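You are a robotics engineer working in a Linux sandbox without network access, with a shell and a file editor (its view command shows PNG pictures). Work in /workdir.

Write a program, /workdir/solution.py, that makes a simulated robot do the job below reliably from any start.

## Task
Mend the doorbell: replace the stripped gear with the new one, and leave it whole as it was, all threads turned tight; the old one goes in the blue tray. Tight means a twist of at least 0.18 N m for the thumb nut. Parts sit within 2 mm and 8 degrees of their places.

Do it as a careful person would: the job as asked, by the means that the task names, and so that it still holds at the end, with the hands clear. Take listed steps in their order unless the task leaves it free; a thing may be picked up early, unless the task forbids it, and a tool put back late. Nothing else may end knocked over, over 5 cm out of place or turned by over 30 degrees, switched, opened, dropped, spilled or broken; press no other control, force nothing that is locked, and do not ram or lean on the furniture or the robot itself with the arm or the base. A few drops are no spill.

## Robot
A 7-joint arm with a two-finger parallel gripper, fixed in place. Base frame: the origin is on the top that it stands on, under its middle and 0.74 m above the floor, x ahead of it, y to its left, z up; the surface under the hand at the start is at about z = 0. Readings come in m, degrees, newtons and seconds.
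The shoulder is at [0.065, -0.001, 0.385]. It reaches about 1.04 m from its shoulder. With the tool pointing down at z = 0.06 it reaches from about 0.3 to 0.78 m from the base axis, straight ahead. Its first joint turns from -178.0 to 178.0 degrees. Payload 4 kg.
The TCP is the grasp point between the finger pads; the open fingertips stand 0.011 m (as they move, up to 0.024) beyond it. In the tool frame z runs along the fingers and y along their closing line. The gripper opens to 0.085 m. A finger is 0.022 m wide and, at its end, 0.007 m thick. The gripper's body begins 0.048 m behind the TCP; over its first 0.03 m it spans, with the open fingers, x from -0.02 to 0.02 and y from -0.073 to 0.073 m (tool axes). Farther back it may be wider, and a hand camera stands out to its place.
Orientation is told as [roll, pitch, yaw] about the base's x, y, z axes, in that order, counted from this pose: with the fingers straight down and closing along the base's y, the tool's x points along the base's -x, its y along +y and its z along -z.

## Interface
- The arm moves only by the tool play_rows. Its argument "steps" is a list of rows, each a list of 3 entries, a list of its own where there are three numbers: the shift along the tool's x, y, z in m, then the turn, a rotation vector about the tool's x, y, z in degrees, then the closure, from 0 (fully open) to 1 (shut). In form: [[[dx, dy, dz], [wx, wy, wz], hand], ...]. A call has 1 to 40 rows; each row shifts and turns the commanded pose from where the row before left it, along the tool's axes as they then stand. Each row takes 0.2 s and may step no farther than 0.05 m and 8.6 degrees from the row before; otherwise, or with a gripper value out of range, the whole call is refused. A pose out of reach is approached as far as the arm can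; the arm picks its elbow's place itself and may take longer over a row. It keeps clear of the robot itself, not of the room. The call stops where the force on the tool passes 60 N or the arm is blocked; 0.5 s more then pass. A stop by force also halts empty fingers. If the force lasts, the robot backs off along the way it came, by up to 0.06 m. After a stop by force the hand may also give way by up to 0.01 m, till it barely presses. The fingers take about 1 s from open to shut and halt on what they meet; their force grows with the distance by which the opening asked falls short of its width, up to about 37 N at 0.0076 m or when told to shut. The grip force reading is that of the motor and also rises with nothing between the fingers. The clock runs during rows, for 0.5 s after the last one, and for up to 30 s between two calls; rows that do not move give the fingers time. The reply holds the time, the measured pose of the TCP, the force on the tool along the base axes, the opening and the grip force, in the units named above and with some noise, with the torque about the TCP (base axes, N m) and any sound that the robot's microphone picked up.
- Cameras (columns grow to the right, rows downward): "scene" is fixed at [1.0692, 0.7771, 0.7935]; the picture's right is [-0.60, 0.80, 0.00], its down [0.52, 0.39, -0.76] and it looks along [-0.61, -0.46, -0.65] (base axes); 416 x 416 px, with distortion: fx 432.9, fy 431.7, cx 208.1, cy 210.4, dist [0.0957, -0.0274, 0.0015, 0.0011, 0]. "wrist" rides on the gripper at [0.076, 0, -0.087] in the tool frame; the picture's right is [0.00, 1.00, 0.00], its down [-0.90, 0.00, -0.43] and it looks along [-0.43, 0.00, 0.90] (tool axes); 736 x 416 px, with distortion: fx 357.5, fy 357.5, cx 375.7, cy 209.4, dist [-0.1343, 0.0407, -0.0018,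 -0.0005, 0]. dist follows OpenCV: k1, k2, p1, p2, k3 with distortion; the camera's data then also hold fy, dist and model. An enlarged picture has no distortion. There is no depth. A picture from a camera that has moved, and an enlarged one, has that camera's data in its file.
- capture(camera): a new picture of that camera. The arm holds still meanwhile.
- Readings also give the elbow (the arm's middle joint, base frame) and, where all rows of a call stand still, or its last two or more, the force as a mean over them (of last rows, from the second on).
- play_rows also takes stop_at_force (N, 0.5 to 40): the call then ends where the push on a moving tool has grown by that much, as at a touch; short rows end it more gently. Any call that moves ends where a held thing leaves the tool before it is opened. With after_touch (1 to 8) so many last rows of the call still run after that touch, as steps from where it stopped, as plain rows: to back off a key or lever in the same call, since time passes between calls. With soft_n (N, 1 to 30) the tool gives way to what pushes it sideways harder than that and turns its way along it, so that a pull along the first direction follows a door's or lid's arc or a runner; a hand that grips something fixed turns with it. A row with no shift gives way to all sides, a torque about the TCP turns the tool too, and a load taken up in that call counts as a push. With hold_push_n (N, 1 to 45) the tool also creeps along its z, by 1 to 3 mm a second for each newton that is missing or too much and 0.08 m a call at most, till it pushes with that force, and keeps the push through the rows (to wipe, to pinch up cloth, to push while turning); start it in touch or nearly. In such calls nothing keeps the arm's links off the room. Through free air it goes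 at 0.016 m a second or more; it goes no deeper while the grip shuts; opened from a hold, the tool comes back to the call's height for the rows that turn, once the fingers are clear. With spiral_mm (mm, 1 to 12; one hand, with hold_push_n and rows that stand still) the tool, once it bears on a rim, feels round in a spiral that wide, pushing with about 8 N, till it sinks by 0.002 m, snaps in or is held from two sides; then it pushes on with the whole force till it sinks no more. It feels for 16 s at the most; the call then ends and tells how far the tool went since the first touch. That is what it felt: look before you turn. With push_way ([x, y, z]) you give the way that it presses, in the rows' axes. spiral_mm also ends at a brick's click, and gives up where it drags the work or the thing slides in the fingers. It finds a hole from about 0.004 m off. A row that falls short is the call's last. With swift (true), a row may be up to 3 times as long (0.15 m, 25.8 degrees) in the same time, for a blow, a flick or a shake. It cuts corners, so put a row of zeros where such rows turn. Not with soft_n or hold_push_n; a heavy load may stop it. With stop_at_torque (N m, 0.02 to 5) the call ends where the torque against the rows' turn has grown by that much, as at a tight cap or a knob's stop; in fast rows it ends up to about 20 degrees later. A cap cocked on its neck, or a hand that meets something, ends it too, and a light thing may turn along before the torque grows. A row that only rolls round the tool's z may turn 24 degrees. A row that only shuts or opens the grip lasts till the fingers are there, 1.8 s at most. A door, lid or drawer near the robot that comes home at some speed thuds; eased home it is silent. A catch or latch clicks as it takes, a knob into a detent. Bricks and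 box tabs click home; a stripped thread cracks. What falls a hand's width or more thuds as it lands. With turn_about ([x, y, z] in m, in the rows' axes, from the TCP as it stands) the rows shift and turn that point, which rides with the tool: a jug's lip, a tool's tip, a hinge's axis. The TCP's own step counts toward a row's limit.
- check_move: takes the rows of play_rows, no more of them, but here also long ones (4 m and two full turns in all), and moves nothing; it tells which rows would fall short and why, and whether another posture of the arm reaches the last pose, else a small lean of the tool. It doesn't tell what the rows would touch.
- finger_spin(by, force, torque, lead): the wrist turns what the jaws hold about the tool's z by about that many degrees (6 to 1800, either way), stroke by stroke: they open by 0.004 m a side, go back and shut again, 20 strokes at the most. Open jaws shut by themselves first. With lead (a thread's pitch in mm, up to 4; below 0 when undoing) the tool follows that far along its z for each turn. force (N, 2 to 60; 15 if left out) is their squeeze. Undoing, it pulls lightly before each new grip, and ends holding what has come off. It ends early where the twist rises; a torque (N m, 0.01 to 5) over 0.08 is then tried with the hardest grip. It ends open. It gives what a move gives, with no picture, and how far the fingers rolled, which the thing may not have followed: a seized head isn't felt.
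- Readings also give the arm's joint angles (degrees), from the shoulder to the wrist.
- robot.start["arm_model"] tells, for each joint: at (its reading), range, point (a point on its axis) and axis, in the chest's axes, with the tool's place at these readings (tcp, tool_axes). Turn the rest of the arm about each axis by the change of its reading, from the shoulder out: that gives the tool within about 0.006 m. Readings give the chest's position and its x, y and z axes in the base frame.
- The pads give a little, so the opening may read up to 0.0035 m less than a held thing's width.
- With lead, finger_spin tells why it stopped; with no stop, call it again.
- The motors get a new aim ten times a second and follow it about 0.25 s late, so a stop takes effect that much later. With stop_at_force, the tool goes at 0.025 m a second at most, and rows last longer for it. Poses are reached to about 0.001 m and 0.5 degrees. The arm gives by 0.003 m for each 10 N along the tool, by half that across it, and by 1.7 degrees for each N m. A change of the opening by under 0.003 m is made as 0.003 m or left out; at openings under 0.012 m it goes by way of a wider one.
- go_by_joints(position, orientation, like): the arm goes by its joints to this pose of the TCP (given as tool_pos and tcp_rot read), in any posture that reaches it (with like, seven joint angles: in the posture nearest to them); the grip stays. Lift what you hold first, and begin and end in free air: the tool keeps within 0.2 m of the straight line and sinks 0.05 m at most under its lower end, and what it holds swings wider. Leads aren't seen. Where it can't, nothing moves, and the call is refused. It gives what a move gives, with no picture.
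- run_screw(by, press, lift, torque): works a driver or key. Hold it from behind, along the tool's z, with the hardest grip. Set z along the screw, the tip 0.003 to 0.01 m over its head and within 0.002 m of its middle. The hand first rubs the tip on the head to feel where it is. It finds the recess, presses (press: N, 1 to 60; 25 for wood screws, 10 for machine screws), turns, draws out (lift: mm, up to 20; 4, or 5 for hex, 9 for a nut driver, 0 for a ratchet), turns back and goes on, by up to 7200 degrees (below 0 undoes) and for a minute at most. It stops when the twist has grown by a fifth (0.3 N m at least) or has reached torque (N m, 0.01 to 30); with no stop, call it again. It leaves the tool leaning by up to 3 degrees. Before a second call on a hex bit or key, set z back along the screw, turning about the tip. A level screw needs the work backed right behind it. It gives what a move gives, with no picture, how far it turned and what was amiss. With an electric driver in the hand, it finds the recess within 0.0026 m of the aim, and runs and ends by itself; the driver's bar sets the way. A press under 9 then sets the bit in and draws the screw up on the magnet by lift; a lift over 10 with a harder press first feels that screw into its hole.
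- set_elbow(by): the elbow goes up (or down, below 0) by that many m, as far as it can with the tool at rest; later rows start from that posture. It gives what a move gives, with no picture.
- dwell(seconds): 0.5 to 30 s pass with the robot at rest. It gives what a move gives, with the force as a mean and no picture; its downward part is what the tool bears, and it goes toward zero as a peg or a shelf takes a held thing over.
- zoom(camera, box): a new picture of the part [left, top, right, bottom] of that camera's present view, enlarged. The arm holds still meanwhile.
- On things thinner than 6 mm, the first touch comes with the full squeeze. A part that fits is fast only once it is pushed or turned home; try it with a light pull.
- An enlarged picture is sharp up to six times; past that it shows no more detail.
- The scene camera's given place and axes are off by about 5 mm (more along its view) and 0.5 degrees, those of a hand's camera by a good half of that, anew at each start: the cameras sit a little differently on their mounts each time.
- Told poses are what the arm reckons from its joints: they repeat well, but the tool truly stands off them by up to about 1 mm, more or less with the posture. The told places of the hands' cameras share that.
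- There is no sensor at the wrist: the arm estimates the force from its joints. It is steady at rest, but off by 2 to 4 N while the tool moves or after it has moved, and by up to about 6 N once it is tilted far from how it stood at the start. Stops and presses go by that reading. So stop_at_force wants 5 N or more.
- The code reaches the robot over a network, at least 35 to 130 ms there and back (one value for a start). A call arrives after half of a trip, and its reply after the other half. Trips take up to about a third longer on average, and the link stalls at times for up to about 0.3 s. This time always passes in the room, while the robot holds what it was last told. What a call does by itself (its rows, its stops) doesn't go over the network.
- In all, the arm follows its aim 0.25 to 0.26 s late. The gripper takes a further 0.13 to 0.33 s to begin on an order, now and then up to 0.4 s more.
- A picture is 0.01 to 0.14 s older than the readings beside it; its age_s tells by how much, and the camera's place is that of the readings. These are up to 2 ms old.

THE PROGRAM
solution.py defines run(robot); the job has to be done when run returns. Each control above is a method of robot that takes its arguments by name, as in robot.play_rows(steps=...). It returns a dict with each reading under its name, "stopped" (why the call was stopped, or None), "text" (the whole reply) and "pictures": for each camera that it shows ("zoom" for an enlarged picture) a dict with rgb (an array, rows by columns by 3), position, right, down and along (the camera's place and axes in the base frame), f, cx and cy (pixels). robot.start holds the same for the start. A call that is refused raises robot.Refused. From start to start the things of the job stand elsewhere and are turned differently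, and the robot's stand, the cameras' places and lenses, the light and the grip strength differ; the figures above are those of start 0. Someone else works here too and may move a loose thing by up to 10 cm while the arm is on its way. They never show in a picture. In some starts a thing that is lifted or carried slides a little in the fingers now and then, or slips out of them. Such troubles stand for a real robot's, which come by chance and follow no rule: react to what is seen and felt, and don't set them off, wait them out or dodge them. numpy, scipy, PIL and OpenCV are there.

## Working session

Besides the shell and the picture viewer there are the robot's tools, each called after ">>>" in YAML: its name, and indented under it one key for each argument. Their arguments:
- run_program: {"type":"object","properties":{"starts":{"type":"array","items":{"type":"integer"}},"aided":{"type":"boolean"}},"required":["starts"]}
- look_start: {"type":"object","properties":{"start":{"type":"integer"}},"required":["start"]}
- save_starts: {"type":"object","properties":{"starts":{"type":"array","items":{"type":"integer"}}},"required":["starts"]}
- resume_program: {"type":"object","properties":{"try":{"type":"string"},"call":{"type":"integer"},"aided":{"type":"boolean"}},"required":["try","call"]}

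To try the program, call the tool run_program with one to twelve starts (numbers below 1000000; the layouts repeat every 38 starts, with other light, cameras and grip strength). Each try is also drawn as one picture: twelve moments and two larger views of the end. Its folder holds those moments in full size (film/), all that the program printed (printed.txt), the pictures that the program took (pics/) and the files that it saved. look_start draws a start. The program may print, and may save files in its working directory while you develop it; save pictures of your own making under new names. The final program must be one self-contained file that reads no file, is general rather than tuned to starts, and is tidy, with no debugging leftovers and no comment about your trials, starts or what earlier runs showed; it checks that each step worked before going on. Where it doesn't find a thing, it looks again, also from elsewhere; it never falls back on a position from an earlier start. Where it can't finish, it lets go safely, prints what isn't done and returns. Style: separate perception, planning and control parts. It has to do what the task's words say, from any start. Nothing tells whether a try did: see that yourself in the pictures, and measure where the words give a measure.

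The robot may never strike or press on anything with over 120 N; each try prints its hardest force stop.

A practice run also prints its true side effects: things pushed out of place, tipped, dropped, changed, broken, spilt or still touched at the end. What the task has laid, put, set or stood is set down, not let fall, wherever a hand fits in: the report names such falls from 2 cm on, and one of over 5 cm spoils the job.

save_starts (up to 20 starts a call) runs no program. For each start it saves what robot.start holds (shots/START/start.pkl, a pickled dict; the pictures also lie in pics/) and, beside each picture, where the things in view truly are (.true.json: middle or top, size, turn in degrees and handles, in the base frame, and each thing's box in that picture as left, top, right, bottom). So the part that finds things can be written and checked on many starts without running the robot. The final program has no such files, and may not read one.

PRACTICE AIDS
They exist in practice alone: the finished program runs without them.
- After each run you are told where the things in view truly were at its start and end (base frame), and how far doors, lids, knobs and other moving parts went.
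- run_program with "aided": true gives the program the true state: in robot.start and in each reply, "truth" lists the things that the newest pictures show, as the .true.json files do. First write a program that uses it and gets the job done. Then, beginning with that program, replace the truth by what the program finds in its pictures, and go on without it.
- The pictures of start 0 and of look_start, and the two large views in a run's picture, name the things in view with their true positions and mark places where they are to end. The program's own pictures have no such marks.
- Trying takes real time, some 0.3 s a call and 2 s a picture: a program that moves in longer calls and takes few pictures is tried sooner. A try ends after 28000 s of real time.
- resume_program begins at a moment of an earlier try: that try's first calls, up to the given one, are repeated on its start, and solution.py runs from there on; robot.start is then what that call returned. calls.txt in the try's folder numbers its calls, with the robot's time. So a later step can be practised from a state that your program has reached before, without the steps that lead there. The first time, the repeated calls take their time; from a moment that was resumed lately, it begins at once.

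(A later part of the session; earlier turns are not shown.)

```bash
cd /workdir && cat dev/src/30_planning.py dev/src/40_control.py
```

```text
# ---------------------------------------------------------------------------------------------
# Planning
# ---------------------------------------------------------------------------------------------

SHOULDER = np.array([0.06, 0.0, 0.385])
UPPER_ARM, FOREARM, HAND_LENGTH = 0.421, 0.314, 0.31
LEAST_STRETCH, FULL_STRETCH = 0.25, 0.708       # from the shoulder to the wrist's middle
WRIST_BEND, WRIST_TURN = 108, 150
TIP = 0.0235            # the fingertips stand this far beyond the TCP
HALF_FINGER = 0.011
SLACK = 0.014           # the fingers pass a part this much wider than they grip it
MOST_TILT = 60
CLUTTER_TOP = 0.03      # taken for the height of whatever the map shows that isn't table
LOOSE_TOP = 0.058       # over any part that lies on the table
HIGH = 0.33             # the hand passes over the leaflet at this height


def tool_pose(place, z, facing, tilt=0.0):
    """The fingers down and the camera on the side of facing, to which the fingers lean by tilt."""
    return Pose(at(place, z), turn("z", facing) @ turn("y", -tilt) @ np.diag([1.0, -1.0, -1.0]))


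def tilt_of(tool):
    return 180 - tool.lean


def upright(tool):
    return tool_pose(tool.p, tool.p[2], tool.yaw)


def outward(place):
    return bearing(np.asarray(place)[:2] - SHOULDER[:2])


def across(pose):
    """The way to face, of the two at right angles to a thing's x, that turns the wrist less."""
    return outward(pose.p) + wrap(pose.yaw + 90 - outward(pose.p), 180)


def wrist_turn(tool):
    return wrap(tool.yaw - outward(tool.p))


def wrist(tool):
    return tool.p - HAND_LENGTH * tool.R[:, 2]


def in_reach(tool, spare=0.0):
    """Whether the arm gets there with its elbow up."""
    reach = wrist(tool) - SHOULDER
    stretch = np.linalg.norm(reach)
    if not LEAST_STRETCH + spare < stretch < FULL_STRETCH - spare:
        return False
    droop = math.acos((stretch ** 2 + FOREARM ** 2 - UPPER_ARM ** 2) / (2 * stretch * FOREARM))
    forearm = turn_about(unit(np.cross(UP, reach)), math.degrees(droop)) @ unit(reach)
    return (between(forearm, tool.R[:, 2]) < WRIST_BEND and apart(wrist(tool), SHOULDER) > 0.24
            and abs(wrist_turn(tool)) <= WRIST_TURN - tilt_of(tool) / 2)


def nearest_in_reach(place, z):
    """The place nearest to this one over which the upright tool can stand at height z."""
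    far = math.sqrt((FULL_STRETCH - 0.02) ** 2 - (z + HAND_LENGTH - SHOULDER[2]) ** 2)
    return SHOULDER[:2] + np.clip(apart(place, SHOULDER), 0.32, far) * heading(outward(place))


def path(a, b, step, angle):
    """Tool poses from after a up to b, at most a step and an angle apart.

    The turn about the vertical goes the way that keeps the wrist within its range.
    """
    swing = wrist_turn(b) - wrist_turn(a) + wrap(outward(b.p) - outward(a.p))
    first = turn("z", -a.yaw) @ a.R
    bend = Rotation.from_matrix(first.T @ turn("z", -b.yaw) @ b.R).as_rotvec()
    turning = abs(swing) + math.degrees(np.linalg.norm(bend))
    count = max(1, math.ceil(max(np.linalg.norm(b.p - a.p) / step, turning / angle)))
    return [Pose(a.p + t * (b.p - a.p),
                 turn("z", a.yaw + t * swing) @ first @ Rotation.from_rotvec(t * bend).as_matrix())
            for t in np.arange(1, count + 1) / count]


def finger_points(opening):
    """Points on both faces of the fingers, in the tool's frame."""
    z = np.linspace(-0.048, TIP, 10)
    inner = np.full_like(z, opening / 2)
    outer = np.interp(z, (-0.048, -0.025, 0.005, TIP), (0.073, *(opening / 2 + np.array([32, 18, 7]) / 1e3)))
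    across = np.interp(z, (-0.025, 0.005), (0.02, HALF_FINGER))
    return np.vstack([np.c_[i * across, j * y, z] for y in (inner, (inner + outer) / 2, outer)
                      for i in (-1, 0, 1) for j in (-1, 1)])


BODY_POINTS = np.array(     # on the gripper's palm and sides, the camera and the wrist
    [(x, y, -0.048) for x in steps(0.02, 0.01) for y in steps(0.07, 0.01)]
    + [(x, y, -0.08) for x in (-0.04, 0.04) for y in steps(0.06, 0.02)]
    + [(x, y, z) for x in (0.055, 0.075, 0.095) for y in steps(0.045, 0.015) for z in (-0.07, -0.11)]
    + [(*(0.05 * heading(a)), z) for a in range(0, 360, 45) for z in steps(0.14, 0.035) - 0.22])


def hand_points(opening):
    return np.vstack([finger_points(opening), BODY_POINTS])


def arm_points(tool, hand):
    """The hand's points at a pose of the tool, and points under the forearm."""
    forearm = wrist(tool) + np.linspace(0, 0.4, 9)[:, None] * (SHOULDER - wrist(tool))
    return np.vstack([tool.place(hand), forearm - 0.045 * UP])


class Room:
    """What stands on the table: a map of it, and the poses of the things that are known."""

    def __init__(self, base, mosaic):
        self.grid = mosaic.grid
        self.leaflet = mosaic.leaflet()
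        self.fixed = {BASE: base}
        self.parts = {}     # those that aren't held
        self.centre_bell(base.lifted_to(NUT.seat_z))
        table = mosaic.coloured("table")
        known = (mosaic.coloured("brass") + mosaic.coloured("blue")
                 + (BASE.distance(base.inverse().place(self.grid.plane(0))) < 0.012))
        self.bare = self.distances(table > 0.7, 3)
        self.uncluttered = self.distances(table + known > 0.15, 3)
        self.inland = self.distances(table + known > 0.5, 9)     # from the table's edge and big things

    def centre_bell(self, nut):
        """Puts the whole bell under its nut."""
        self.bell = nut.p[:2]
        self.fixed[BASE] = self.fixed[POST] = base = Pose(at(nut.p, 0), self.fixed[BASE].R)
        self.parts.update({part: base.lifted_to(part.seat_z) for part in (GONG, PINION)})
        self.parts[NUT] = nut

    @staticmethod
    def distances(free, speck):
        """For each cell, how far the nearest patch lies that isn't free and is no mere speck."""
        free = cv2.morphologyEx(free.astype(np.uint8), cv2.MORPH_CLOSE, np.ones((speck, speck)))
        free = np.pad(free[1:-1, 1:-1], 1)
        return (cv2.distanceTransform(free, cv2.DIST_L2, 5) - 0.5) * CELL

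    def bodies(self, but=None):
        yield from self.fixed.items()
        yield from ((part.shape, pose) for part, pose in self.parts.items() if part is not but)

    def ground(self, points):
        """The height of what a part would lie on at these places."""
        z = np.zeros(points.shape[:-1])
        for shape, level in ((TRAY, TRAY_FLOOR), (BASE, BOARD_TOP), (BASE, PLATE_TOP)):
            local = self.fixed[shape].inverse().place(points * (1, 1, 0) + (level - 0.001) * UP)
            z = np.where(shape.distance(local) < 0, level, z)
        return z

    def leaflet_gap(self, points):
        if self.leaflet is None:
            return np.full(points.shape[:-1], 1.0)
        x, y, z = np.moveaxis(self.leaflet.inverse().place(points), -1, 0)
        front = (SHEET_LEAN * z - SHEET_HEIGHT * y) / math.hypot(SHEET_LEAN, SHEET_HEIGHT)
        aside = np.maximum(np.abs(x) - SHEET_WIDTH / 2, 0)
        return np.hypot(aside, np.max([front, y - SHEET_DEPTH, z - SHEET_HEIGHT, 0 * z], axis=0))

    def gap(self, points, but=None, most=0.01):
        """How far points are from the low things, up to a limit; the table doesn't count."""
        clutter = np.hypot(self.grid.read(self.uncluttered, points),
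                           np.maximum(points[..., 2] - CLUTTER_TOP, 0))
        gap = np.minimum(clutter, most)
        for shape, pose in self.bodies(but):
            local = pose.inverse().place(points)
            near = np.linalg.norm(local - shape.middle, axis=-1) < shape.radius + most
            if near.any():
                gap[near] = np.minimum(gap[near], shape.distance(local[near]))
        return gap

    def headroom(self, points):
        """How far points have to rise to pass freely over the low things."""
        rise = LOOSE_TOP - points[:, 2].min()
        for shape, pose in self.bodies():
            hull, middle = pose.place(shape.hull), pose.place(shape.middle)
            spread = np.linalg.norm((hull - middle)[:, :2], axis=1).max()
            near = np.linalg.norm((points - middle)[:, :2], axis=1) < max(spread + 0.02, 0.055)
            if near.any():
                rise = max(rise, hull[:, 2].max() + 0.012 - points[near, 2].min())
        return rise

    def at_rest(self, part, pose):
        """A measured pose, set level where it nearly is, and down on the nearest likely support."""
        middle = part.middle(pose)
        if pose.lean < 7:
            pose = Pose.flat(middle, middle[2] - part.height / 2, pose.yaw)
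        lowest = min(pose.place(part.shape.hull), key=lambda point: point[2])
        levels = list(self.ground(np.array([middle, lowest])))
        seat = SPINDLE if part.shape is GEAR_SHAPE else POST
        if seat in self.fixed and apart(middle, self.fixed[seat].p) < 0.006:
            levels.append(part.seat_z)
        sink = min((level - lowest[2] for level in levels), key=abs)
        return pose.shifted(sink * UP) if abs(sink) < 0.005 else pose

    def hiding_places(self, part, mosaic):
        """Where a map shows a part's colour that nothing known accounts for, likeliest first."""
        cells = mosaic.grid.plane(0)
        ground = self.ground(cells)
        on_table = share(mosaic.coloured("table"), part.radius + 0.008, part.radius + 0.03) > 0.2
        allowed = (self.leaflet_gap(cells) > 0) & (on_table | (ground > 0))
        for other, pose in self.parts.items():
            if other.colour == part.colour:
                allowed &= mosaic.grid.distance(other.middle(pose)) > other.radius + 0.008
        return [at(place, self.ground(at(place, 0)) + part.height / 2)
                for place in mosaic.spot(part, ground + part.height / 2, allowed)]


def footing(part, hold, tool):
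    """The height of what meets the ground first: the held part or a fingertip."""
    tips = tool.place(np.array([(x, 0, TIP) for x in (-HALF_FINGER, HALF_FINGER)]))
    return min(part.lowest(tool @ hold), tips[:, 2].min())


def resting_tilt(part, hold):
    """The tool's tilt that sets a held part down most nearly upright, and the part's lean then."""
    swing = math.degrees(math.atan2(hold.R[0, 2], -hold.R[2, 2]))
    for tilt in np.linspace(np.clip(swing, -MOST_TILT, MOST_TILT), 0, 13):
        tool = tool_pose((0, 0), 0, 0, tilt)
        if tool.place(BODY_POINTS)[:, 2].min() > footing(part, hold, tool) + 0.012:
            break
    return tilt, abs(swing - tilt)


def resting_tool(part, hold, spot, facing):
    """The tool's pose at which a held part stands on a spot."""
    tool = tool_pose((0, 0), 0, facing, resting_tilt(part, hold)[0])
    return tool.shifted(spot - at(part.middle(tool @ hold), footing(part, hold, tool)))


@dataclass(frozen=True, eq=False)
class Grasp:
    band: Band
    grip: float
    hold: Pose      # of the part in the tool's frame
    plain: bool     # by the part's first band, with the fingers along its axis
    cost: float

    def tool(self, pose):
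        return pose @ self.hold.inverse()


@functools.cache
def grasps(part):
    """All ways to hold a part; those cost less that let it be set upright with a deep grip."""
    found = []
    for rank, band in enumerate(part.bands):
        fingers = np.vstack([finger_points(band.width + extra) for extra in (0.003, SLACK)])
        pads = ((0, band.depth), (0.004, 0.005), (-0.004, 0.005), (0.006, 0.001), (-0.006, 0.001))
        for swing, (x, depth) in itertools.product(range(-170, 180, 10), pads):
            tool = tool_pose((0, 0), band.z, 0, swing) @ Pose(-np.array([x, 0, TIP - depth]), np.eye(3))
            if part.shape.distance(tool.place(fingers)).min() < 0.0004:
                continue
            plain = rank == swing == x == 0
            cost = (5 * (not plain) + resting_tilt(part, tool.inverse())[1] / 2 + abs(swing) / 20
                    + 700 * abs(x))
            found += [Grasp(band, grip, (Pose.flat((0, 0), 0, grip) @ tool).inverse(), plain, cost)
                      for grip in band.grips]
    return found


def plan_grasp(room, part, pose, liked=None, shunned=()):
    """The best grasp of a part where it lies, or None. Tools near the shunned ones come last."""
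    options = []
    for grasp in grasps(part):
        tool = grasp.tool(pose)
        if tilt_of(tool) < MOST_TILT and abs(tool.R[2, 1]) < 0.6:
            cost = (grasp.cost + tilt_of(tool) / 8 + abs(wrist_turn(tool)) / 100
                    + 2 * (liked is not None and grasp.grip != liked)
                    + 12 * sum(np.abs(tool.R - other.R).max() < 0.3 for other in shunned))
            options.append((cost, grasp, tool))
    least, chosen = math.inf, None
    for cost, grasp, tool in sorted(options, key=lambda option: option[0]):
        if cost >= least:
            break
        back = tool.shifted(-0.08 * tool.R[:, 2])
        if not (in_reach(tool) and in_reach(back)):
            continue
        coming = arm_points(tool, hand_points(grasp.band.width + SLACK))
        coming = np.vstack([coming, coming - 0.03 * tool.R[:, 2]])
        points = np.vstack([coming, tool.place(finger_points(grasp.band.width))])
        tall = room.leaflet_gap(points).min()
        if points[:, 2].min() < 0.0005 or tall < 0.006 or room.gap(points, part).min() < 0.0005:
            continue
        side_room = room.gap(coming + 0.007 * UP, part).min()
        cost += 300 * max(0.025 - tall, 0) + 1500 * max(0.007 - side_room, 0)
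        if cost < least:
            least, chosen = cost, grasp
    return chosen


def plan_spot(room, part, hold, hand, facing, shunned=()):
    """A spot on bare table near the bell for a held part, and the way that the tool then faces."""
    cells = room.grid.plane(0.005)
    spare = np.minimum(room.bare, room.gap(cells, most=0.1) - 0.012) - max(part.radius, 0.03)
    cost = room.grid.distance(room.bell) + 4 * np.maximum(0.03 - spare, 0)
    cost += 2 * np.maximum(0.13 - room.inland, 0)
    for place in shunned:
        spare[room.grid.distance(place) < 0.04] = 0
    for place in room.grid.peaks(np.where(spare > 0.004, 2 - cost, 0), 0, 0.015, 400):
        for change in (0, 30, -30, 60, -60, 90, -90, 135, -135, 180):
            tool = resting_tool(part, hold, at(place, 0), facing + change)
            poses = [tool, tool.shifted(0.08 * UP), upright(tool)]
            if all(in_reach(pose, 0.01) and room.leaflet_gap(arm_points(pose, hand)).min() > 0.03
                   and room.gap(pose.place(hand)).min() > 0.008 for pose in poses):
                return at(place, 0), facing + change
    raise Failure(f"there is no free place for the {part.name}")


def plan_route(room, start, goal, hand):
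    """Tool poses that lead the hand's points over the low things and round the leaflet to goal."""
    def along(route):
        return [route[0]] + [pose for a, b in zip(route, route[1:]) for pose in path(a, b, 0.02, 15)]

    def leaflet_gap(poses):
        return room.leaflet_gap(np.vstack([arm_points(pose, hand) for pose in poses])).min()

    middle = (start.p + goal.p) / 2
    detours = [[], [upright(goal)], [upright(start)], [upright(start), upright(goal)]]
    detours += [[Pose(middle + at(size * heading(angle), 0), goal.R)]
                for size in (0.06, 0.12, 0.18) for angle in range(0, 360, 45)]
    for detour in detours:
        level = [pose.lifted_to(0) for pose in (start, *detour, goal)]
        z = room.headroom(np.vstack([pose.place(hand) for pose in along(level)]))
        route = [pose.lifted_to(max(z, min(start.p[2], goal.p[2]))) for pose in level]
        route[0], route[-1] = (pose.lifted_to(max(z, pose.p[2])) for pose in (start, goal))
        poses = along(route)
        needed = min(0.025, 0.8 * leaflet_gap([route[0], route[-1]]))
        if all(map(in_reach, poses[1:-1])) and leaflet_gap(poses) >= needed:
            return route + [goal]
    top = HIGH - TIP - min(pose.lifted_to(0).place(hand)[:, 2].min() for pose in (start, goal))
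    return [*(pose.lifted_to(top) for pose in (start, upright(start), upright(goal), goal)), goal]


# ---------------------------------------------------------------------------------------------
# Control
# ---------------------------------------------------------------------------------------------

FULL_OPENING = 0.085


def reported_pose(reply):
    R = Rotation.from_euler("xyz", reply["tcp_rot"], degrees=True).as_matrix()
    return Pose(np.array(reply["tool_pos"], float), R @ np.diag([-1.0, 1.0, -1.0]))


class Arm:
    """Moves to poses. The robot takes steps from its last aim, so that aim is kept track of."""

    def __init__(self, robot):
        self.robot = robot
        self.reply = robot.start
        self.aim = self.pose
        self.closure = 0.0
        self.held = None        # the part in the fingers
        self.hold = None        # its pose in the tool's frame
        self.held_width = 0.0

    @property
    def pose(self):
        return reported_pose(self.reply)

    @property
    def width(self):
        return self.reply["gripper_width"]

    @property
    def carried(self):
        return self.pose @ self.hold

    def trust_readings(self, weight=1.0):
        pose = self.pose
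        error = Rotation.from_matrix(self.aim.R.T @ pose.R).as_rotvec()
        self.aim = Pose(self.aim.p + weight * (pose.p - self.aim.p),
                        self.aim.R @ Rotation.from_rotvec(weight * error).as_matrix())

    def take(self, part, hold):
        self.held, self.hold, self.held_width = part, hold, self.width

    def check_load(self):
        gone = "left the tool" in (self.reply["stopped"] or "")
        if self.held and (gone or self.width < self.held_width - 0.004):
            part, self.held = self.held, None
            self.trust_readings()
            raise Mishap(f"the {part.name} slipped out of the fingers")

    def play(self, rows, **stops):
        """Runs the rows, and tells whether they were stopped."""
        for i in range(0, len(rows), 40):
            self.reply = self.robot.play_rows(steps=rows[i:i + 40], **stops)
            self.check_load()
            if self.reply["stopped"]:
                return True
        return False

    def rows_to(self, poses):
        rows = []
        for pose in poses:
            step = self.aim.inverse() @ pose
            twist = Rotation.from_matrix(step.R).as_rotvec(degrees=True)
            rows.append([step.p.tolist(), twist.tolist(), self.closure])
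            self.aim = pose
        return rows

    def move(self, *goals):
        """Goes through free air by way of the goals."""
        poses, step = [self.aim], 0.02 if self.held else 0.045
        for goal in goals:
            if np.linalg.norm(goal.p - poses[-1].p) + np.abs(goal.R - poses[-1].R).max() > 1e-6:
                poses += path(poses[-1], goal, step, 8.2)
        if len(poses) == 1:
            return
        stopped = self.play(self.rows_to(poses[1:]))
        off = np.linalg.norm(self.pose.p - self.aim.p)
        self.trust_readings(1.0 if stopped or off > 0.003 else 0.35)
        if stopped or off > 0.02:
            raise Mishap("the arm didn't get through")

    def settle(self, goal):
        """Goes to a goal that has to be met closely."""
        for _ in range(3):
            self.move(goal)
            if apart(self.pose.p, goal.p) < 0.0006:
                break

    def feel(self, way, goal, force, beyond=0.0):
        """Feels its way straight on till it is level with goal, or that far beyond it.

        Gives how far short of goal it ended. A touch that comes early is tried a second time.
        """
        for _ in range(2):
            end = self.aim.shifted(way * (way @ (goal.p - self.aim.p) + beyond))
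            stopped = self.play(self.rows_to(path(self.aim, end, 0.004, 8)), stop_at_force=force)
            short = way @ (goal.p - self.pose.p)
            if stopped:
                self.aim = self.aim.shifted(way * (way @ (self.pose.p - self.aim.p)))
            if not stopped or short < 0.002:
                break
        return short

    def roll(self, degrees):
        """Turns the tool about its own z."""
        count = math.ceil(abs(degrees) / 23)
        self.aim = Pose(self.aim.p, self.aim.R @ turn("z", degrees))
        if self.play([[[0, 0, 0], [0, 0, degrees / count], self.closure]] * count):
            self.trust_readings()

    def open(self, width):
        self.held = None
        if self.closure != 1 - width / FULL_OPENING:
            self.closure = 1 - width / FULL_OPENING
            self.play([[[0, 0, 0], [0, 0, 0], self.closure]])

    def shut(self, width):
        """Shuts the fingers, and tells whether they met something of this width."""
        self.closure = 1.0
        self.play([[[0, 0, 0], [0, 0, 0], self.closure]])
        return -0.0045 < self.width - width < 0.003

    def twist_home(self, torque, pitch):
        """Turns what lies between the fingers, and tells whether the twist rose to the torque."""
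        self.reply = self.robot.finger_spin(by=60, force=60, torque=torque, lead=1000 * pitch)
        self.trust_readings()
        self.closure = 1 - self.width / FULL_OPENING
        return "torque asked" in self.reply["text"]


class Camera:
    """The camera on the hand."""

    def __init__(self, arm):
        self.arm = arm
        self.mount = np.zeros(3)
        self.first = View(arm.robot.start["pictures"]["wrist"])
        self.first_pose = arm.pose

    def wide(self):
        reply = self.arm.robot.capture(camera="wrist")
        return View(reply["pictures"]["wrist"], self.mount, self.arm.width)

    def close(self, point, radius):
        """An enlarged view of what lies within radius of a point."""
        point = (self.first_pose @ self.arm.pose.inverse()).place(point)
        size = np.array(self.first.rgb.shape[1::-1])
        pixels = radius * self.first.focal[0] / np.linalg.norm(point - self.first.origin)
        half = size * np.clip(pixels / size[1], 1 / 12, 1 / 2)
        middle = np.clip(self.first.project(point), half, size - half)
        box = np.r_[middle - half, middle + half].tolist()
        return View(self.arm.robot.zoom(camera="wrist", box=box)["pictures"]["zoom"], self.mount)
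```

```bash
cd /workdir && cat dev/src/50_job.py
```

```text
# ---------------------------------------------------------------------------------------------
# The job
# ---------------------------------------------------------------------------------------------

TIGHT = 0.25        # N m, with a margin over what is asked
STROKE = 250        # of the wrist, in turning the nut
NUT_BAND = NUT.bands[0]
NUT_GRIP_Z = NUT_BAND.z - NUT_BAND.depth + TIP      # of the TCP over the nut's foot
NUT_OPENING = NUT_BAND.width + SLACK
THREAD_END = NUT.seat_z + PITCH * THREAD_TURN / 360
NUDGES = ((0, 0, 0), (0, 0, 0), (0.001, 0, 2), (-0.001, 0, -2), (0, 0.001, -4), (0, -0.001, 4))


def is_at(seen, seat):
    """Whether a part that was looked for lies on its seat, as far as one view can tell."""
    return seen is not None and apart(seen.p, seat.p) < 0.0025 and abs(seen.p[2] - seat.p[2]) < 0.003


class Job:
    def __init__(self, robot):
        self.robot = robot
        self.arm = Arm(robot)
        self.camera = Camera(self.arm)
        self.room = None
        self.wood = None        # the hues of the table
        self.seats = {}         # for each part, its pose on the bell
        self.grips = {}         # and the grip at which it was taken from there

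    # Getting about

    def hand(self):
        """Points on the hand and on what it holds, in the tool's frame."""
        load = [self.arm.hold.place(self.arm.held.shape.hull)] if self.arm.held else []
        return np.vstack([hand_points(self.arm.width), *load])

    def travel(self, goal):
        if self.room is None:
            self.arm.move(self.arm.aim.lifted_to(max(HIGH, self.arm.aim.p[2])), goal)
        else:
            self.arm.move(*plan_route(self.room, self.arm.aim, goal, self.hand()))

    def way_out(self, tool):
        return UP if self.arm.held else -tool.R[:, 2]

    def over(self, tool):
        """The pose on the way out from this one at which the hand is free to move about."""
        way = self.way_out(tool)
        return tool.shifted(way * max(0.03, self.room.headroom(tool.place(self.hand())) / way[2]))

    def rise(self):
        self.arm.move(self.over(self.arm.aim))

    def stances(self, place, lowest, turns):
        """Takes the hand round over a place, higher up where the leaflet is in the way."""
        side = 1 if wrist_turn(self.arm.aim) > 0 else -1
        for angle in turns:
            for z in np.linspace(lowest, HIGH, 7):
                near = nearest_in_reach(place, z)
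                tool = tool_pose(near, z, outward(near) + side * angle)
                if z == HIGH or self.room.leaflet_gap(arm_points(tool, self.hand())).min() > 0.025:
                    break
            self.travel(tool)
            yield

    def look_round(self, place, z=HIGH, turns=(144, 72, 0, -72, -144)):
        if not self.arm.held:
            self.arm.open(FULL_OPENING)
        return [self.camera.wide() for _ in self.stances(place, z, turns)]

    def search(self, place):
        """Maps of the table: first round a place, then from over the bell and all about it."""
        yield Mosaic(self.look_round(place, 0.17), self.wood, place, 0.3)
        bell = self.room.bell
        for centre in [bell] + [bell + 0.2 * heading(outward(bell) + a) for a in (90, -90, 180)]:
            yield Mosaic(self.look_round(centre), self.wood, centre, 0.45)

    # Learning where things are

    def wide_views(self):
        yield View(self.robot.start["pictures"]["scene"])
        for angle in (0, 40, -40, 80, -80):
            yield from self.look_round(0.55 * heading(angle), turns=(60, -60))
            yield View(self.robot.capture(camera="scene")["pictures"]["scene"])

    def find_bell(self):
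        """The bell's place, and views from over it."""
        for view in self.wide_views():
            for place in spot_bell(view):
                views = self.look_round(place)
                seen = [p for view in views for p in spot_bell(view) if apart(p, place) < 0.08]
                if len(seen) >= 3:
                    return np.median(seen, axis=0), views
        raise Failure("the doorbell wasn't found")

    def measure_nut(self, place):
        """Looks at the nut from three sides, which gives the bell's axis and the camera's mount."""
        guess = Pose.flat(place, NUT.seat_z)
        for z in (0.145, 0.155, 0.15):
            views = [self.camera.close(NUT.middle(guess), 0.032)
                     for _ in self.stances(place, z, (STROKE / 2, 0, -STROKE / 2))]
            poses, scores = zip(*(fit(view, NUT.shape, guess, 0.014, 15, 0.01) for view in views))
            axis, mount, misfit = solve_mount(views, poses, NUT.seat_z)
            if min(scores) > SURE and misfit < 0.0015:
                self.camera.mount = mount
                return Pose.flat(axis, NUT.seat_z, poses[0].yaw)
        raise Failure("the thumb nut wasn't made out")

    def find_tray(self, mosaics):
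        for mosaic in mosaics:
            tray, score = mosaic.tray()
            if score > 0.5:
                self.room.fixed[TRAY] = tray
                return tray
        raise Failure("the blue tray wasn't found")

    def survey(self):
        bell, views = self.find_bell()
        self.wood = np.median([table_hues(view, bell) for view in views], axis=0)
        overview = Mosaic(views, self.wood, bell, 0.45)
        self.room = Room(Pose.flat(bell, 0, base_yaw(views, bell)), overview)
        self.find_tray(itertools.chain([overview], self.search(bell)))
        nut = self.measure_nut(bell)
        self.room.centre_bell(nut)
        self.seats[NUT] = nut.lifted_to(THREAD_END)

    def inspect(self, part, point):
        """Looks from three sides for a part that lies in any way near a point."""
        views = [self.camera.close(point + 0.01 * UP, part.shape.radius + 0.02)
                 for _ in self.stances(point, 0.15, (120, 0, -120))]
        pose, score = best(locate(views, part, point + rise * UP) for rise in (0.005, 0.022))
        return self.room.at_rest(part, pose) if score > SURE_OF_STRAY else None

    def guesses(self, part):
        """Where a part may lie: first where it was last seen, then wherever a search finds it."""
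        last = self.room.parts.pop(part, None)
        yield last
        for mosaic in self.search((last or self.arm.aim).p):
            for point in self.room.hiding_places(part, mosaic):
                yield self.inspect(part, point)

    def sight(self, part, guess, shift, spin, rise=0.0):
        """A close look at a part: its pose, or None where it isn't near the guess."""
        view = self.camera.close(part.middle(guess), part.radius + shift + 0.005)
        pose, score = fit(view, part.shape, guess, shift, min(spin, part.symmetry / 2), rise)
        return pose if score > SURE else None

    def first_sight(self, part):
        """The pose of the part that is now the topmost on the bell."""
        bell, yaw = self.room.bell, self.room.fixed[BASE].yaw
        for angle in (0, 60, -60):
            self.travel(self.over(tool_pose(bell, part.seat_z + TIP, outward(bell) + angle)))
            self.arm.open(part.bands[0].width + SLACK)
            if part is OLD_GEAR:
                view = self.camera.close(at(bell, part.seat_z), GEAR_DISTANCE + 0.024)
                guesses = [Pose.flat(bell + GEAR_DISTANCE * heading(side), part.seat_z, side)
                           for side in yaw + np.arange(0, 360, 90)]
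                pose, score = best(fit(view, part.shape, guess, 0.005, 10) for guess in guesses)
                pose = pose if score > SURE else None
            else:
                pose = self.sight(part, Pose.flat(bell, part.seat_z, yaw), 0.003, 180)
            if pose:
                return pose
        raise Failure(f"the {part.name} wasn't made out on the bell")

    def find(self, part, shunned=()):
        """Brings the open hand over a part; gives the part's pose and how to grasp it."""
        for guess in filter(None, self.guesses(part)):
            grasp = plan_grasp(self.room, part, guess, self.grips.get(part), shunned)
            if grasp is None:
                continue
            self.room.parts[part] = guess
            self.travel(self.over(grasp.tool(guess)))
            self.arm.open(grasp.band.width + SLACK)
            pose = self.sight(part, guess, 0.006, 9)
            if pose:
                self.room.parts[part] = pose
                return pose, grasp
            del self.room.parts[part]
        raise Failure(f"the {part.name} wasn't found within reach")

    def check_hold(self):
        """Looks at the held part, which may have slid or swung between the fingers."""
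        part, tool, guess = self.arm.held, self.arm.pose, self.arm.carried
        view = self.camera.close(part.middle(guess), part.radius + 0.01)
        spin = min(14, part.symmetry / 2)
        pose, score = fit(view, part.shape, guess, 0.006, spin, 0.008, 12, [tool.R[:, 1]])
        if score < SURE:
            return
        if between(pose.R[:, 2], guess.R[:, 2]) < 2.5:
            R = guess.R @ turn("z", (guess.inverse() @ pose).yaw)
            level = Pose(part.middle(pose) - R @ part.shape.middle, R)
            slid = abs(level.p[2] - guess.p[2]) > 0.001
            pose, _ = fit(view, part.shape, level if slid else level.lifted_to(guess.p[2]),
                          0.002, min(spin, 2), 0.002 * slid)
        self.arm.hold = tool.inverse() @ pose

    # Handling

    def let_go(self):
        self.arm.open(min(FULL_OPENING, max(self.arm.width + SLACK, 0.03)))

    def pick(self, part, pose, grasp):
        """Comes down on a part, grips it and lifts it; tells whether that worked."""
        tool = grasp.tool(pose)
        way = tool.R[:, 2]
        self.arm.settle(tool.shifted(way * (way @ (self.arm.aim.p - tool.p))))
        if self.arm.feel(way, tool, 8) > 0.003:
            return False
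        if self.arm.shut(grasp.band.width):
            seen = self.sight(part, pose, 0.004, 14)
            if seen or not grasp.plain:
                if part not in self.grips:
                    self.seats[part], self.grips[part] = seen or pose, grasp.grip
                self.arm.take(part, self.arm.pose.inverse() @ seen if seen else grasp.hold)
                del self.room.parts[part]
                if self.arm.feel(UP, self.over(self.arm.aim), 12) < 0.003:
                    return True
                self.arm.feel(-UP, tool, 8)
                self.room.parts[part] = pose
        self.arm.open(grasp.band.width + SLACK)
        return False

    def pick_up(self, part):
        """Picks a part up in whatever way it can, and tells whether that is fit to put it on."""
        if self.arm.held:
            self.park()
        shunned = []
        for _ in range(6):
            pose, grasp = self.find(part, shunned)
            if self.pick(part, pose, grasp):
                return grasp.plain and pose.lean < 1
            self.rise()
            shunned.append(grasp.tool(pose))
            if len(shunned) % 2 == 0:
                del self.room.parts[part]
        raise Failure(f"the {part.name} couldn't be picked up")

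    def fetch(self, part):
        """Picks a part up squarely; where it lies badly, it is first shifted or stood upright."""
        if not any(self.pick_up(part) for _ in range(6)):
            raise Failure(f"the {part.name} couldn't be stood upright")

    def release(self, pose):
        """Lets go of the held part; gives its pose as it is then seen, if that is near this one."""
        part = self.arm.held
        self.let_go()
        self.room.parts[part] = pose
        self.rise()
        seen = self.sight(part, pose, 0.005, 10, 0.008)
        if seen:
            self.room.parts[part] = self.room.at_rest(part, seen)
        return seen

    def set_down(self, spot, facing):
        """Sets the held part on a spot, and tells whether it met the ground there."""
        part = self.arm.held
        self.travel(self.over(resting_tool(part, self.arm.hold, spot, facing)))
        self.check_hold()
        tool = resting_tool(part, self.arm.hold, spot, facing)
        self.arm.move(tool.lifted_to(self.arm.aim.p[2]))
        if not -0.007 < self.arm.feel(-UP, tool, 6, 0.009) < 0.005:
            self.rise()
            return False
        pose = self.arm.carried
        if not self.release(Pose.flat(part.middle(pose), spot[2], pose.yaw)) or pose.lean > 25:
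            del self.room.parts[part]
        return True

    def park(self):
        part, shunned = self.arm.held, []
        for _ in range(4):
            spot, facing = plan_spot(self.room, part, self.arm.hold, hand_points(self.arm.width),
                                     self.arm.aim.yaw, shunned)
            if self.set_down(spot, facing):
                return
            shunned.append(spot)
        raise Failure(f"the {part.name} couldn't be set down")

    def slide_on(self, seat):
        """Lowers the held part to a seat; where it doesn't go on, it is laid aside again."""
        part = self.arm.held
        self.travel(self.over(seat @ self.arm.hold.inverse()))
        for x, y, yaw in NUDGES:
            self.check_hold()
            tool = Pose.flat(seat.p[:2] + (x, y), seat.p[2], seat.yaw + yaw) @ self.arm.hold.inverse()
            above = tool.shifted((part.clear_z + 0.006 - seat.p[2]) * UP)
            self.arm.move(above.lifted_to(self.arm.aim.p[2]))
            self.arm.settle(above)
            if self.arm.feel(-UP, tool, 8, 0.004) < 0.002:
                return
            self.arm.feel(UP, above, 12)
        self.park()
        raise Mishap(f"the {part.name} didn't go on")

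    # The nut

    def nut_tool(self, turned, side):
        """The tool on the nut when that is turned so far from tight, at one end of a stroke."""
        z = NUT.seat_z + NUT_GRIP_Z + PITCH * np.clip(turned, 0, THREAD_TURN) / 360
        return tool_pose(self.room.bell, z, outward(self.room.bell) + side * STROKE / 2)

    def grip_nut(self, tool):
        self.arm.move(tool)
        if not self.arm.shut(NUT_BAND.width):
            raise Mishap("the thumb nut isn't between the fingers")

    def unscrew(self):
        tool = self.nut_tool(0, -1)
        self.travel(self.over(tool))
        self.arm.open(NUT_OPENING)
        self.arm.feel(-UP, tool, 8)
        for turned in range(STROKE, 2 * THREAD_TURN, STROKE):
            self.grip_nut(self.nut_tool(turned - STROKE, -1))
            self.arm.roll(-STROKE)
            tool = self.nut_tool(turned, 1)
            if turned > THREAD_TURN:
                self.arm.move(tool)
                if self.arm.feel(UP, tool.shifted(0.008 * UP), 7) < 0.002:
                    self.arm.take(NUT, tool_pose((0, 0), NUT_GRIP_Z, 15).inverse())
                    self.grips[NUT] = None
                    del self.room.parts[NUT]
                    return
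                self.arm.move(tool)
            self.arm.open(NUT_OPENING)
            self.arm.roll(STROKE)
        raise Failure("the thumb nut didn't come off")

    def start_nut(self):
        """Sets the held nut on the end of the thread and gives it its first stroke."""
        bell, yaw = self.room.bell, self.nut_tool(0, 1).yaw - self.arm.hold.inverse().yaw
        self.slide_on(Pose.flat(bell, THREAD_END, yaw))
        pressed = self.arm.carried.p[2] - 0.001
        self.arm.move(*(Pose.flat(bell, pressed - PITCH * a / 360, yaw - a) @ self.arm.hold.inverse()
                        for a in np.linspace(0, STROKE, 33)))
        self.room.parts[NUT] = self.arm.carried

    def run_down(self, turned):
        """Turns the nut home from so far out and on, and tells whether it then bears the twist."""
        self.arm.open(NUT_OPENING)
        self.arm.move(self.nut_tool(turned, -1))
        for left in range(turned, -120, -STROKE):
            self.arm.roll(-STROKE)
            self.grip_nut(self.nut_tool(left, 1))
            self.arm.roll(STROKE)
            self.arm.open(NUT_OPENING)
        self.arm.move(self.nut_tool(0, 0))
        return self.arm.twist_home(TIGHT, PITCH)

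    # The steps, each for one part

    def get_ready(self, part):
        _, grasp = self.find(part)
        if not grasp.plain:
            self.pick_up(part)
            self.park()

    def take_off(self, part):
        """Ends with the part in the fingers."""
        if part is NUT and part not in self.grips:
            return self.unscrew()
        if part not in self.seats:
            self.seats[part] = self.room.parts[part] = self.first_sight(part)
        self.fetch(part)

    def lay_aside(self, part):
        self.take_off(part)
        self.park()
        if part not in self.room.parts:
            raise Mishap(f"the {part.name} doesn't lie where it was set down")

    def look_at_tray(self):
        """The tray's pose as seen from over it."""
        tray = self.room.fixed[TRAY]
        for _ in range(4):
            self.travel(tool_pose(tray.p, 0.15, across(tray)))
            here = Mosaic([self.camera.wide()], self.wood, tray.p, 0.25)
            last, tray = tray, self.find_tray(itertools.chain([here], self.search(tray.p)))
            if apart(last.p, tray.p) < 0.02:
                return tray
        raise Failure("the blue tray doesn't stay in its place")

    def scrap(self, part):
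        self.take_off(part)
        self.room.fixed[SPINDLE] = self.seats[part].lifted_to(0)
        self.seats[NEW_GEAR], self.grips[NEW_GEAR] = self.seats[part], self.grips[part]
        tray = self.look_at_tray()
        if self.set_down(at(tray.p, TRAY_FLOOR), across(tray)) and part in self.room.parts:
            place = self.look_at_tray().inverse().place(self.room.parts[part].p)
            if (np.abs(place[:2]) < np.array(TRAY_SIZE) / 2 - part.radius).all():
                return
        raise Mishap(f"the {part.name} doesn't lie in the tray")

    def put_on(self, part):
        """The part is turned so that the hand stands much as it did in taking it off."""
        self.fetch(part)
        seat = self.seats[part]
        change = self.grips[part] - self.arm.hold.inverse().yaw
        change -= wrap(change, part.symmetry) if part.symmetry else 0
        seat = Pose.flat(seat.p, part.seat_z, seat.yaw + change)
        self.slide_on(seat)
        pose = self.release(seat)
        if not is_at(pose, seat) or abs(wrap(pose.yaw - seat.yaw)) > 7:
            raise Mishap(f"the {part.name} doesn't sit right")

    def screw_on(self, part):
        self.fetch(part)
        self.start_nut()
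        tight = any(self.run_down(turned) for turned in (THREAD_TURN - STROKE, 0, 0, 0))
        self.arm.open(NUT_OPENING)
        self.rise()
        if not tight:
            raise Mishap(f"the {part.name} didn't come tight")
        seat = Pose.flat(self.room.bell, part.seat_z)
        if not is_at(self.sight(part, seat, 0.004, 15, 0.008), seat):
            raise Failure(f"the {part.name} doesn't sit right")

    def persist(self, step, part):
        """Does a step, and begins it anew after a mishap."""
        for _ in range(5):
            try:
                return step(part)
            except Mishap as mishap:
                print(f"Trying again, as {mishap}.")
                self.recover(part)
        return step(part)

    def recover(self, part):
        """Frees the hand. A part that was lost over its seat is first looked for there."""
        if not self.arm.held:
            self.let_go()
            seat = self.seats.get(part)
            if seat and apart(self.arm.pose.p, seat.p) < 0.01:
                self.room.parts.setdefault(part, seat)
        self.arm.feel(UP, self.over(upright(self.arm.aim)), 20)

    def withdraw(self):
        """Sets down what is held, and takes the open hand up and away."""
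        if self.room is None:
            return
        if self.arm.held:
            with contextlib.suppress(Failure):
                self.park()
        if self.arm.held:
            self.arm.feel(-UP, self.arm.aim.lifted_to(0), 6)
        self.let_go()
        self.arm.feel(UP, self.over(upright(self.arm.aim)), 20)
        self.arm.move(self.arm.aim.lifted_to(max(0.22, self.arm.aim.p[2])))


def run(robot):
    job = Job(robot)
    undone = [("find", job.get_ready, NEW_GEAR)]
    undone += [("take off", job.lay_aside, part) for part in (NUT, GONG, STRIKER, PINION)]
    undone += [("lay in the tray", job.scrap, OLD_GEAR)]
    undone += [("put on", job.put_on, part) for part in (NEW_GEAR, PINION, STRIKER, GONG)]
    undone += [("screw on", job.screw_on, NUT)]
    try:
        job.survey()
        while undone:
            job.persist(*undone[0][1:])
            undone.pop(0)
        print("The doorbell is mended.")
    except (Failure, robot.Refused) as failure:
        print(f"Stopped, as {failure}. Not done:",
              "; ".join(f"{words} the {part.name}" for words, _, part in undone))
    with contextlib.suppress(Failure, robot.Refused):
        job.withdraw()
```

```bash
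cd /workdir && cat dev/shim.py dev/stress.py dev/build.sh dev/tl.sh dev/ed.py dev/ld.py dev/x.sh
```

```text
# ---- development shim (not part of the final program)
import pickle as _pk, time as _tm, traceback as _tb
_LOG=open('log.txt','w'); _N=[0]; _LAST={}
_pr0=print
def _log(*a): _pr0(*a,file=_LOG,flush=True)
_KN={'stopped','text','time','tool_pos','tcp_rot','ft_force','ft_torque','gripper_width','grasp_force','joint angles','elbow','chest position','chest axes','pictures','truth','mean force',"joints allow a turn about the tool's z of",'arm_model'}
_SEEN={}; _FIRST={}
def _truth(r):
    for t in r.get('truth') or []:
        if 'yaw' not in t or 'tilt' not in t or 'foot_top_z' not in t or t['name'] in('scrap','maple block','walnut strip'): continue
        k=(tuple(t['centre']),t['yaw'],t['tilt'],t['foot_top_z'][0]); _LAST[t['name']]=t; _FIRST.setdefault(t['name'],t)
        if _SEEN.get(t['name'])!=k: _SEEN[t['name']]=k; _log('        TRUE',t['name'],*k)
class _Proxy:
    def __init__(s,r): s._r=r; s.start=r.start; s.Refused=r.Refused; _truth(r.start)
    def __getattr__(s,name):
        f=getattr(s._r,name)
        def g(**kw):
            r=f(**kw); _N[0]+=1
            import sys; fr=sys._getframe(1); st=[]
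            while fr and fr.f_code.co_name not in('run','_run'): st.append(fr.f_code.co_name); fr=fr.f_back
            k={a:(len(b) if a=='steps' else b) for a,b in kw.items() if a!='box'}
            if name in('zoom','capture'): _log(_N[0],name,'/'.join(st[::-1][-4:]))
            else: _log(_N[0],'/'.join(x for x in st[::-1][-5:] if x!='play'),*[f'{a[:12]}={b}' for a,b in k.items()],'t',r['time'],r['tool_pos'],r['tcp_rot'],'F',r['ft_force'],'Tz',r['ft_torque'][2],'w',r['gripper_width'],'j3',round(r['joint angles'][2]),'j7',round(r['joint angles'][6]),('STOP '+r['stopped'][:200]) if r['stopped'] else '',{a:r[a] for a in r if a not in _KN and not a.startswith('stopped')} or '')
            _truth(r); return r
        return g
_fit0=fit; _loc0=locate
def _note(kind,view,shape,pose,score,t0,extra=''):
    part=[p for p in (NUT,GONG,STRIKER,PINION,NEW_GEAR) if p.shape is shape][0]; nm=part.name.split()[-1]
    ts=[t for n,t in _LAST.items() if nm in n]; e=''; c=part.middle(pose)
    if ts:
        t=min(ts,key=lambda t:apart(t['centre'],c)); e=f"ERR {np.round((c-t['centre'])*1e3,1)} yaw {wrap(pose.yaw-t['yaw'],part.symmetry or 1):.1f} truetilt {t['tilt']}"
    _log(f'    {kind} {nm} {np.round(pose.p,4)} yaw {pose.yaw:.1f} lean {pose.lean:.1f} score {score:.3f} {extra} cpu {_tm.process_time()-t0:.1f}',e)
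    im=view.rgb[:,:,::-1].copy(); rows=shape.outline((view.origin-pose.p)@pose.R)
    for u,v in view.project(pose.place(rows[:,:3])): cv2.circle(im,(int(round(u)),int(round(v))),1,(0,255,0),-1)
    cv2.putText(im,f'{_N[0]} {nm} {score:.3f}',(5,20),0,0.7,(0,255,255),2); cv2.imwrite(f'fit_{_N[0]:03d}.jpg',im)
def fit(view,shape,guess,*a,**k):
    t0=_tm.process_time(); pose,score=_fit0(view,shape,guess,*a,**k); _note('FIT',view,shape,pose,score,t0,f'd {np.round((pose.p-guess.p)*1e3,1)}'); return pose,score
def locate(views,part,middle):
    t0=_tm.process_time(); pose,score=_loc0(views,part,middle); _note('LOC',views[-1],part.shape,pose,score,t0,f'from {np.round(middle,3)}')
    _pk.dump(dict(views=[{k:v for k,v in vars(v).items() if k!='_edges'} for v in views],name=part.name,middle=middle,truth=dict(_LAST)),open(f'loc_{_N[0]:03d}.pkl','wb')); return pose,score
_pg0=plan_grasp
def plan_grasp(room,part,pose,*a):
    t0=_tm.process_time(); g=_pg0(room,part,pose,*a)
    if g: tl=g.tool(pose); _log(f'    GRASP {part.name} lean {pose.lean:.0f} band {part.bands.index(g.band)} grip {g.grip} plain {g.plain} tilt {tilt_of(tl):.0f} rest {np.round(resting_tilt(part,g.hold))} wt {wrist_turn(tl):.0f} cpu {_tm.process_time()-t0:.1f}')
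    else: _log('    GRASP none',part.name)
    return g
def print(*a,**k): _pr0(*[str(x).replace('Trying again, as the ','').replace(' out of the fingers','') for x in a],**{'end':' ',**k}); _log('    SAY',*a)
_run=run
def run(robot):
    try: _run(_Proxy(robot))
    except Exception: _log(_tb.format_exc()); _pr0(_tb.format_exc()[-600:])
    _pk.dump((_FIRST,_LAST),open('truth.pkl','wb'))

# ---- stress: injected drops (development only)
_ST={'rng':None,'done':set()}; _P=float('PROB'); _FORCED=float('FORCED')
_mv0=Arm.move; _fl0=Arm.feel
def _rng(arm):
    if _ST['rng'] is None: _ST['rng']=np.random.default_rng(int(arm.robot.start['pictures']['scene']['f']*1000)+SEED)
    return _ST['rng']
def _key(arm):
    import sys; fr=sys._getframe(2); st=[]
    while fr: st.append(fr.f_code.co_name); fr=fr.f_back
    step=[x for x in st if x in('lay_aside','scrap','put_on','screw_on')]
    return st,(arm.held,step[0] if step else None)
def _drop(arm,how):
    _pr0(f'[{how} {arm.held.name.split()[-1]}]',end=''); _log('    INJECT',how,arm.held.name)
    arm.robot.play_rows(steps=[[[0,0,0],[0,0,0],1-(arm.width+0.02)/0.085]])
    arm.reply=arm.robot.play_rows(steps=[[[0,0,0],[0,0,0],1.0]]); arm.held_width=1; arm.check_load()
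def _move(arm,*goals):
    st,key=_key(arm)
    if arm.held and st[0]=='travel' and key[1] and key not in _ST['done']:
        _ST['done'].add(key); r=_rng(arm)
        if r.random()<_P:
            poses=[arm.aim]
            for g in goals: poses+=path(poses[-1],g,0.02,8)
            k=r.integers(1,len(poses)); _mv0(arm,*poses[1:k+1]); forced=r.random()<_FORCED
            if forced:
                a=arm.aim; T=tool_pose(a.p,a.p[2]+0.01,a.yaw,r.uniform(35,55))
                if in_reach(T) and arm.held is not GONG: _mv0(arm,T)
            _drop(arm,'F' if forced else 'N')
    return _mv0(arm,*goals)
def _feel(arm,way,goal,force,beyond=0.0):
    st,key=_key(arm); key+=('feel',)
    if arm.held and st[0] in('pick','slide_on') and abs(goal.p[2]-arm.aim.p[2])>0.02 and key not in _ST['done']:
        _ST['done'].add(key); r=_rng(arm)
        if r.random()<_P/3:
            _fl0(arm,way,arm.aim.shifted(r.uniform(0.2,0.9)*(goal.p-arm.aim.p)),force); _drop(arm,'L')
    return _fl0(arm,way,goal,force,beyond)
Arm.move=_move; Arm.feel=_feel
#!/bin/bash
# build.sh [shim [prob forced seed]]
cd /workdir; cat dev/src/*.py > solution.py; python -m pyflakes solution.py 2>/dev/null
[ "$1" = shim ] && cat dev/shim.py >> solution.py
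[ -n "$2" ] && sed "s/PROB/$2/; s/'FORCED'/'$3'/; s/SEED/${4:-0}/" dev/stress.py >> solution.py
python -c "import ast;ast.parse(open('solution.py').read())"; wc -l solution.py
#!/bin/bash
# tl.sh run pattern before after
grep -v "^[0-9]* \(zoom\|capture\)" runs/$1/log.txt | grep -v '^  File\|^    [a-z~^]\|^Trace' | sed -e 's/ steps=/ s/; s/stop_at_forc/f/; s/ Tz [-0-9.]* / /; s/ j3 [-0-9]* j7 [-0-9]*//; s/^ *//; s/ cpu [0-9.]*//; s/lean/l/; s/truetilt/tt/; s/, /,/g; s/  */ /g; s/stopped in row/row/; s/the force on the tool changed by as much as was asked/touch/' | grep -B$3 -A$4 -- "$2" | cut -c1-${5:-220}
import atexit
_F={}; _c=[None]
def edit(p):
    p=p if '/' in p else [f for f in __import__('glob').glob('/workdir/dev/src/*.py') if f.split('/')[-1].startswith(p)][0]
    _F.setdefault(p,open(p).read()); _c[0]=p
def rep(a,b):
    s=_F[_c[0]]; assert s.count(a)==1,(s.count(a),a); _F[_c[0]]=s.replace(a,b)
def cut(a,b,new):
    s=_F[_c[0]]; i=s.index(a); j=s.index(b,i); _F[_c[0]]=s[:i]+new+s[j:]
def save():
    for p,s in _F.items(): open(p,'w').write(s)
import glob,pickle,time,sys,json,os
for f in ('00_head','10_things','20_perception','30_planning')[:int(os.environ.get('N',4))]: exec(open(f'/workdir/dev/src/{f}.py').read())
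def pic(path):
    j=json.load(open(path[:-4]+'.json')); j['rgb']=np.ascontiguousarray(cv2.imread(path)[:,:,::-1]); return j
def over(d):
    fs=sorted(glob.glob(d+'/pics/*_wrist.png'))[1:6]; return [View(pic(f),opening=0.085) for f in fs]
#!/bin/bash
# x.sh experiment.py : solution.py = src + experiment
cd /workdir; cat dev/src/*.py $1 > solution.py
```

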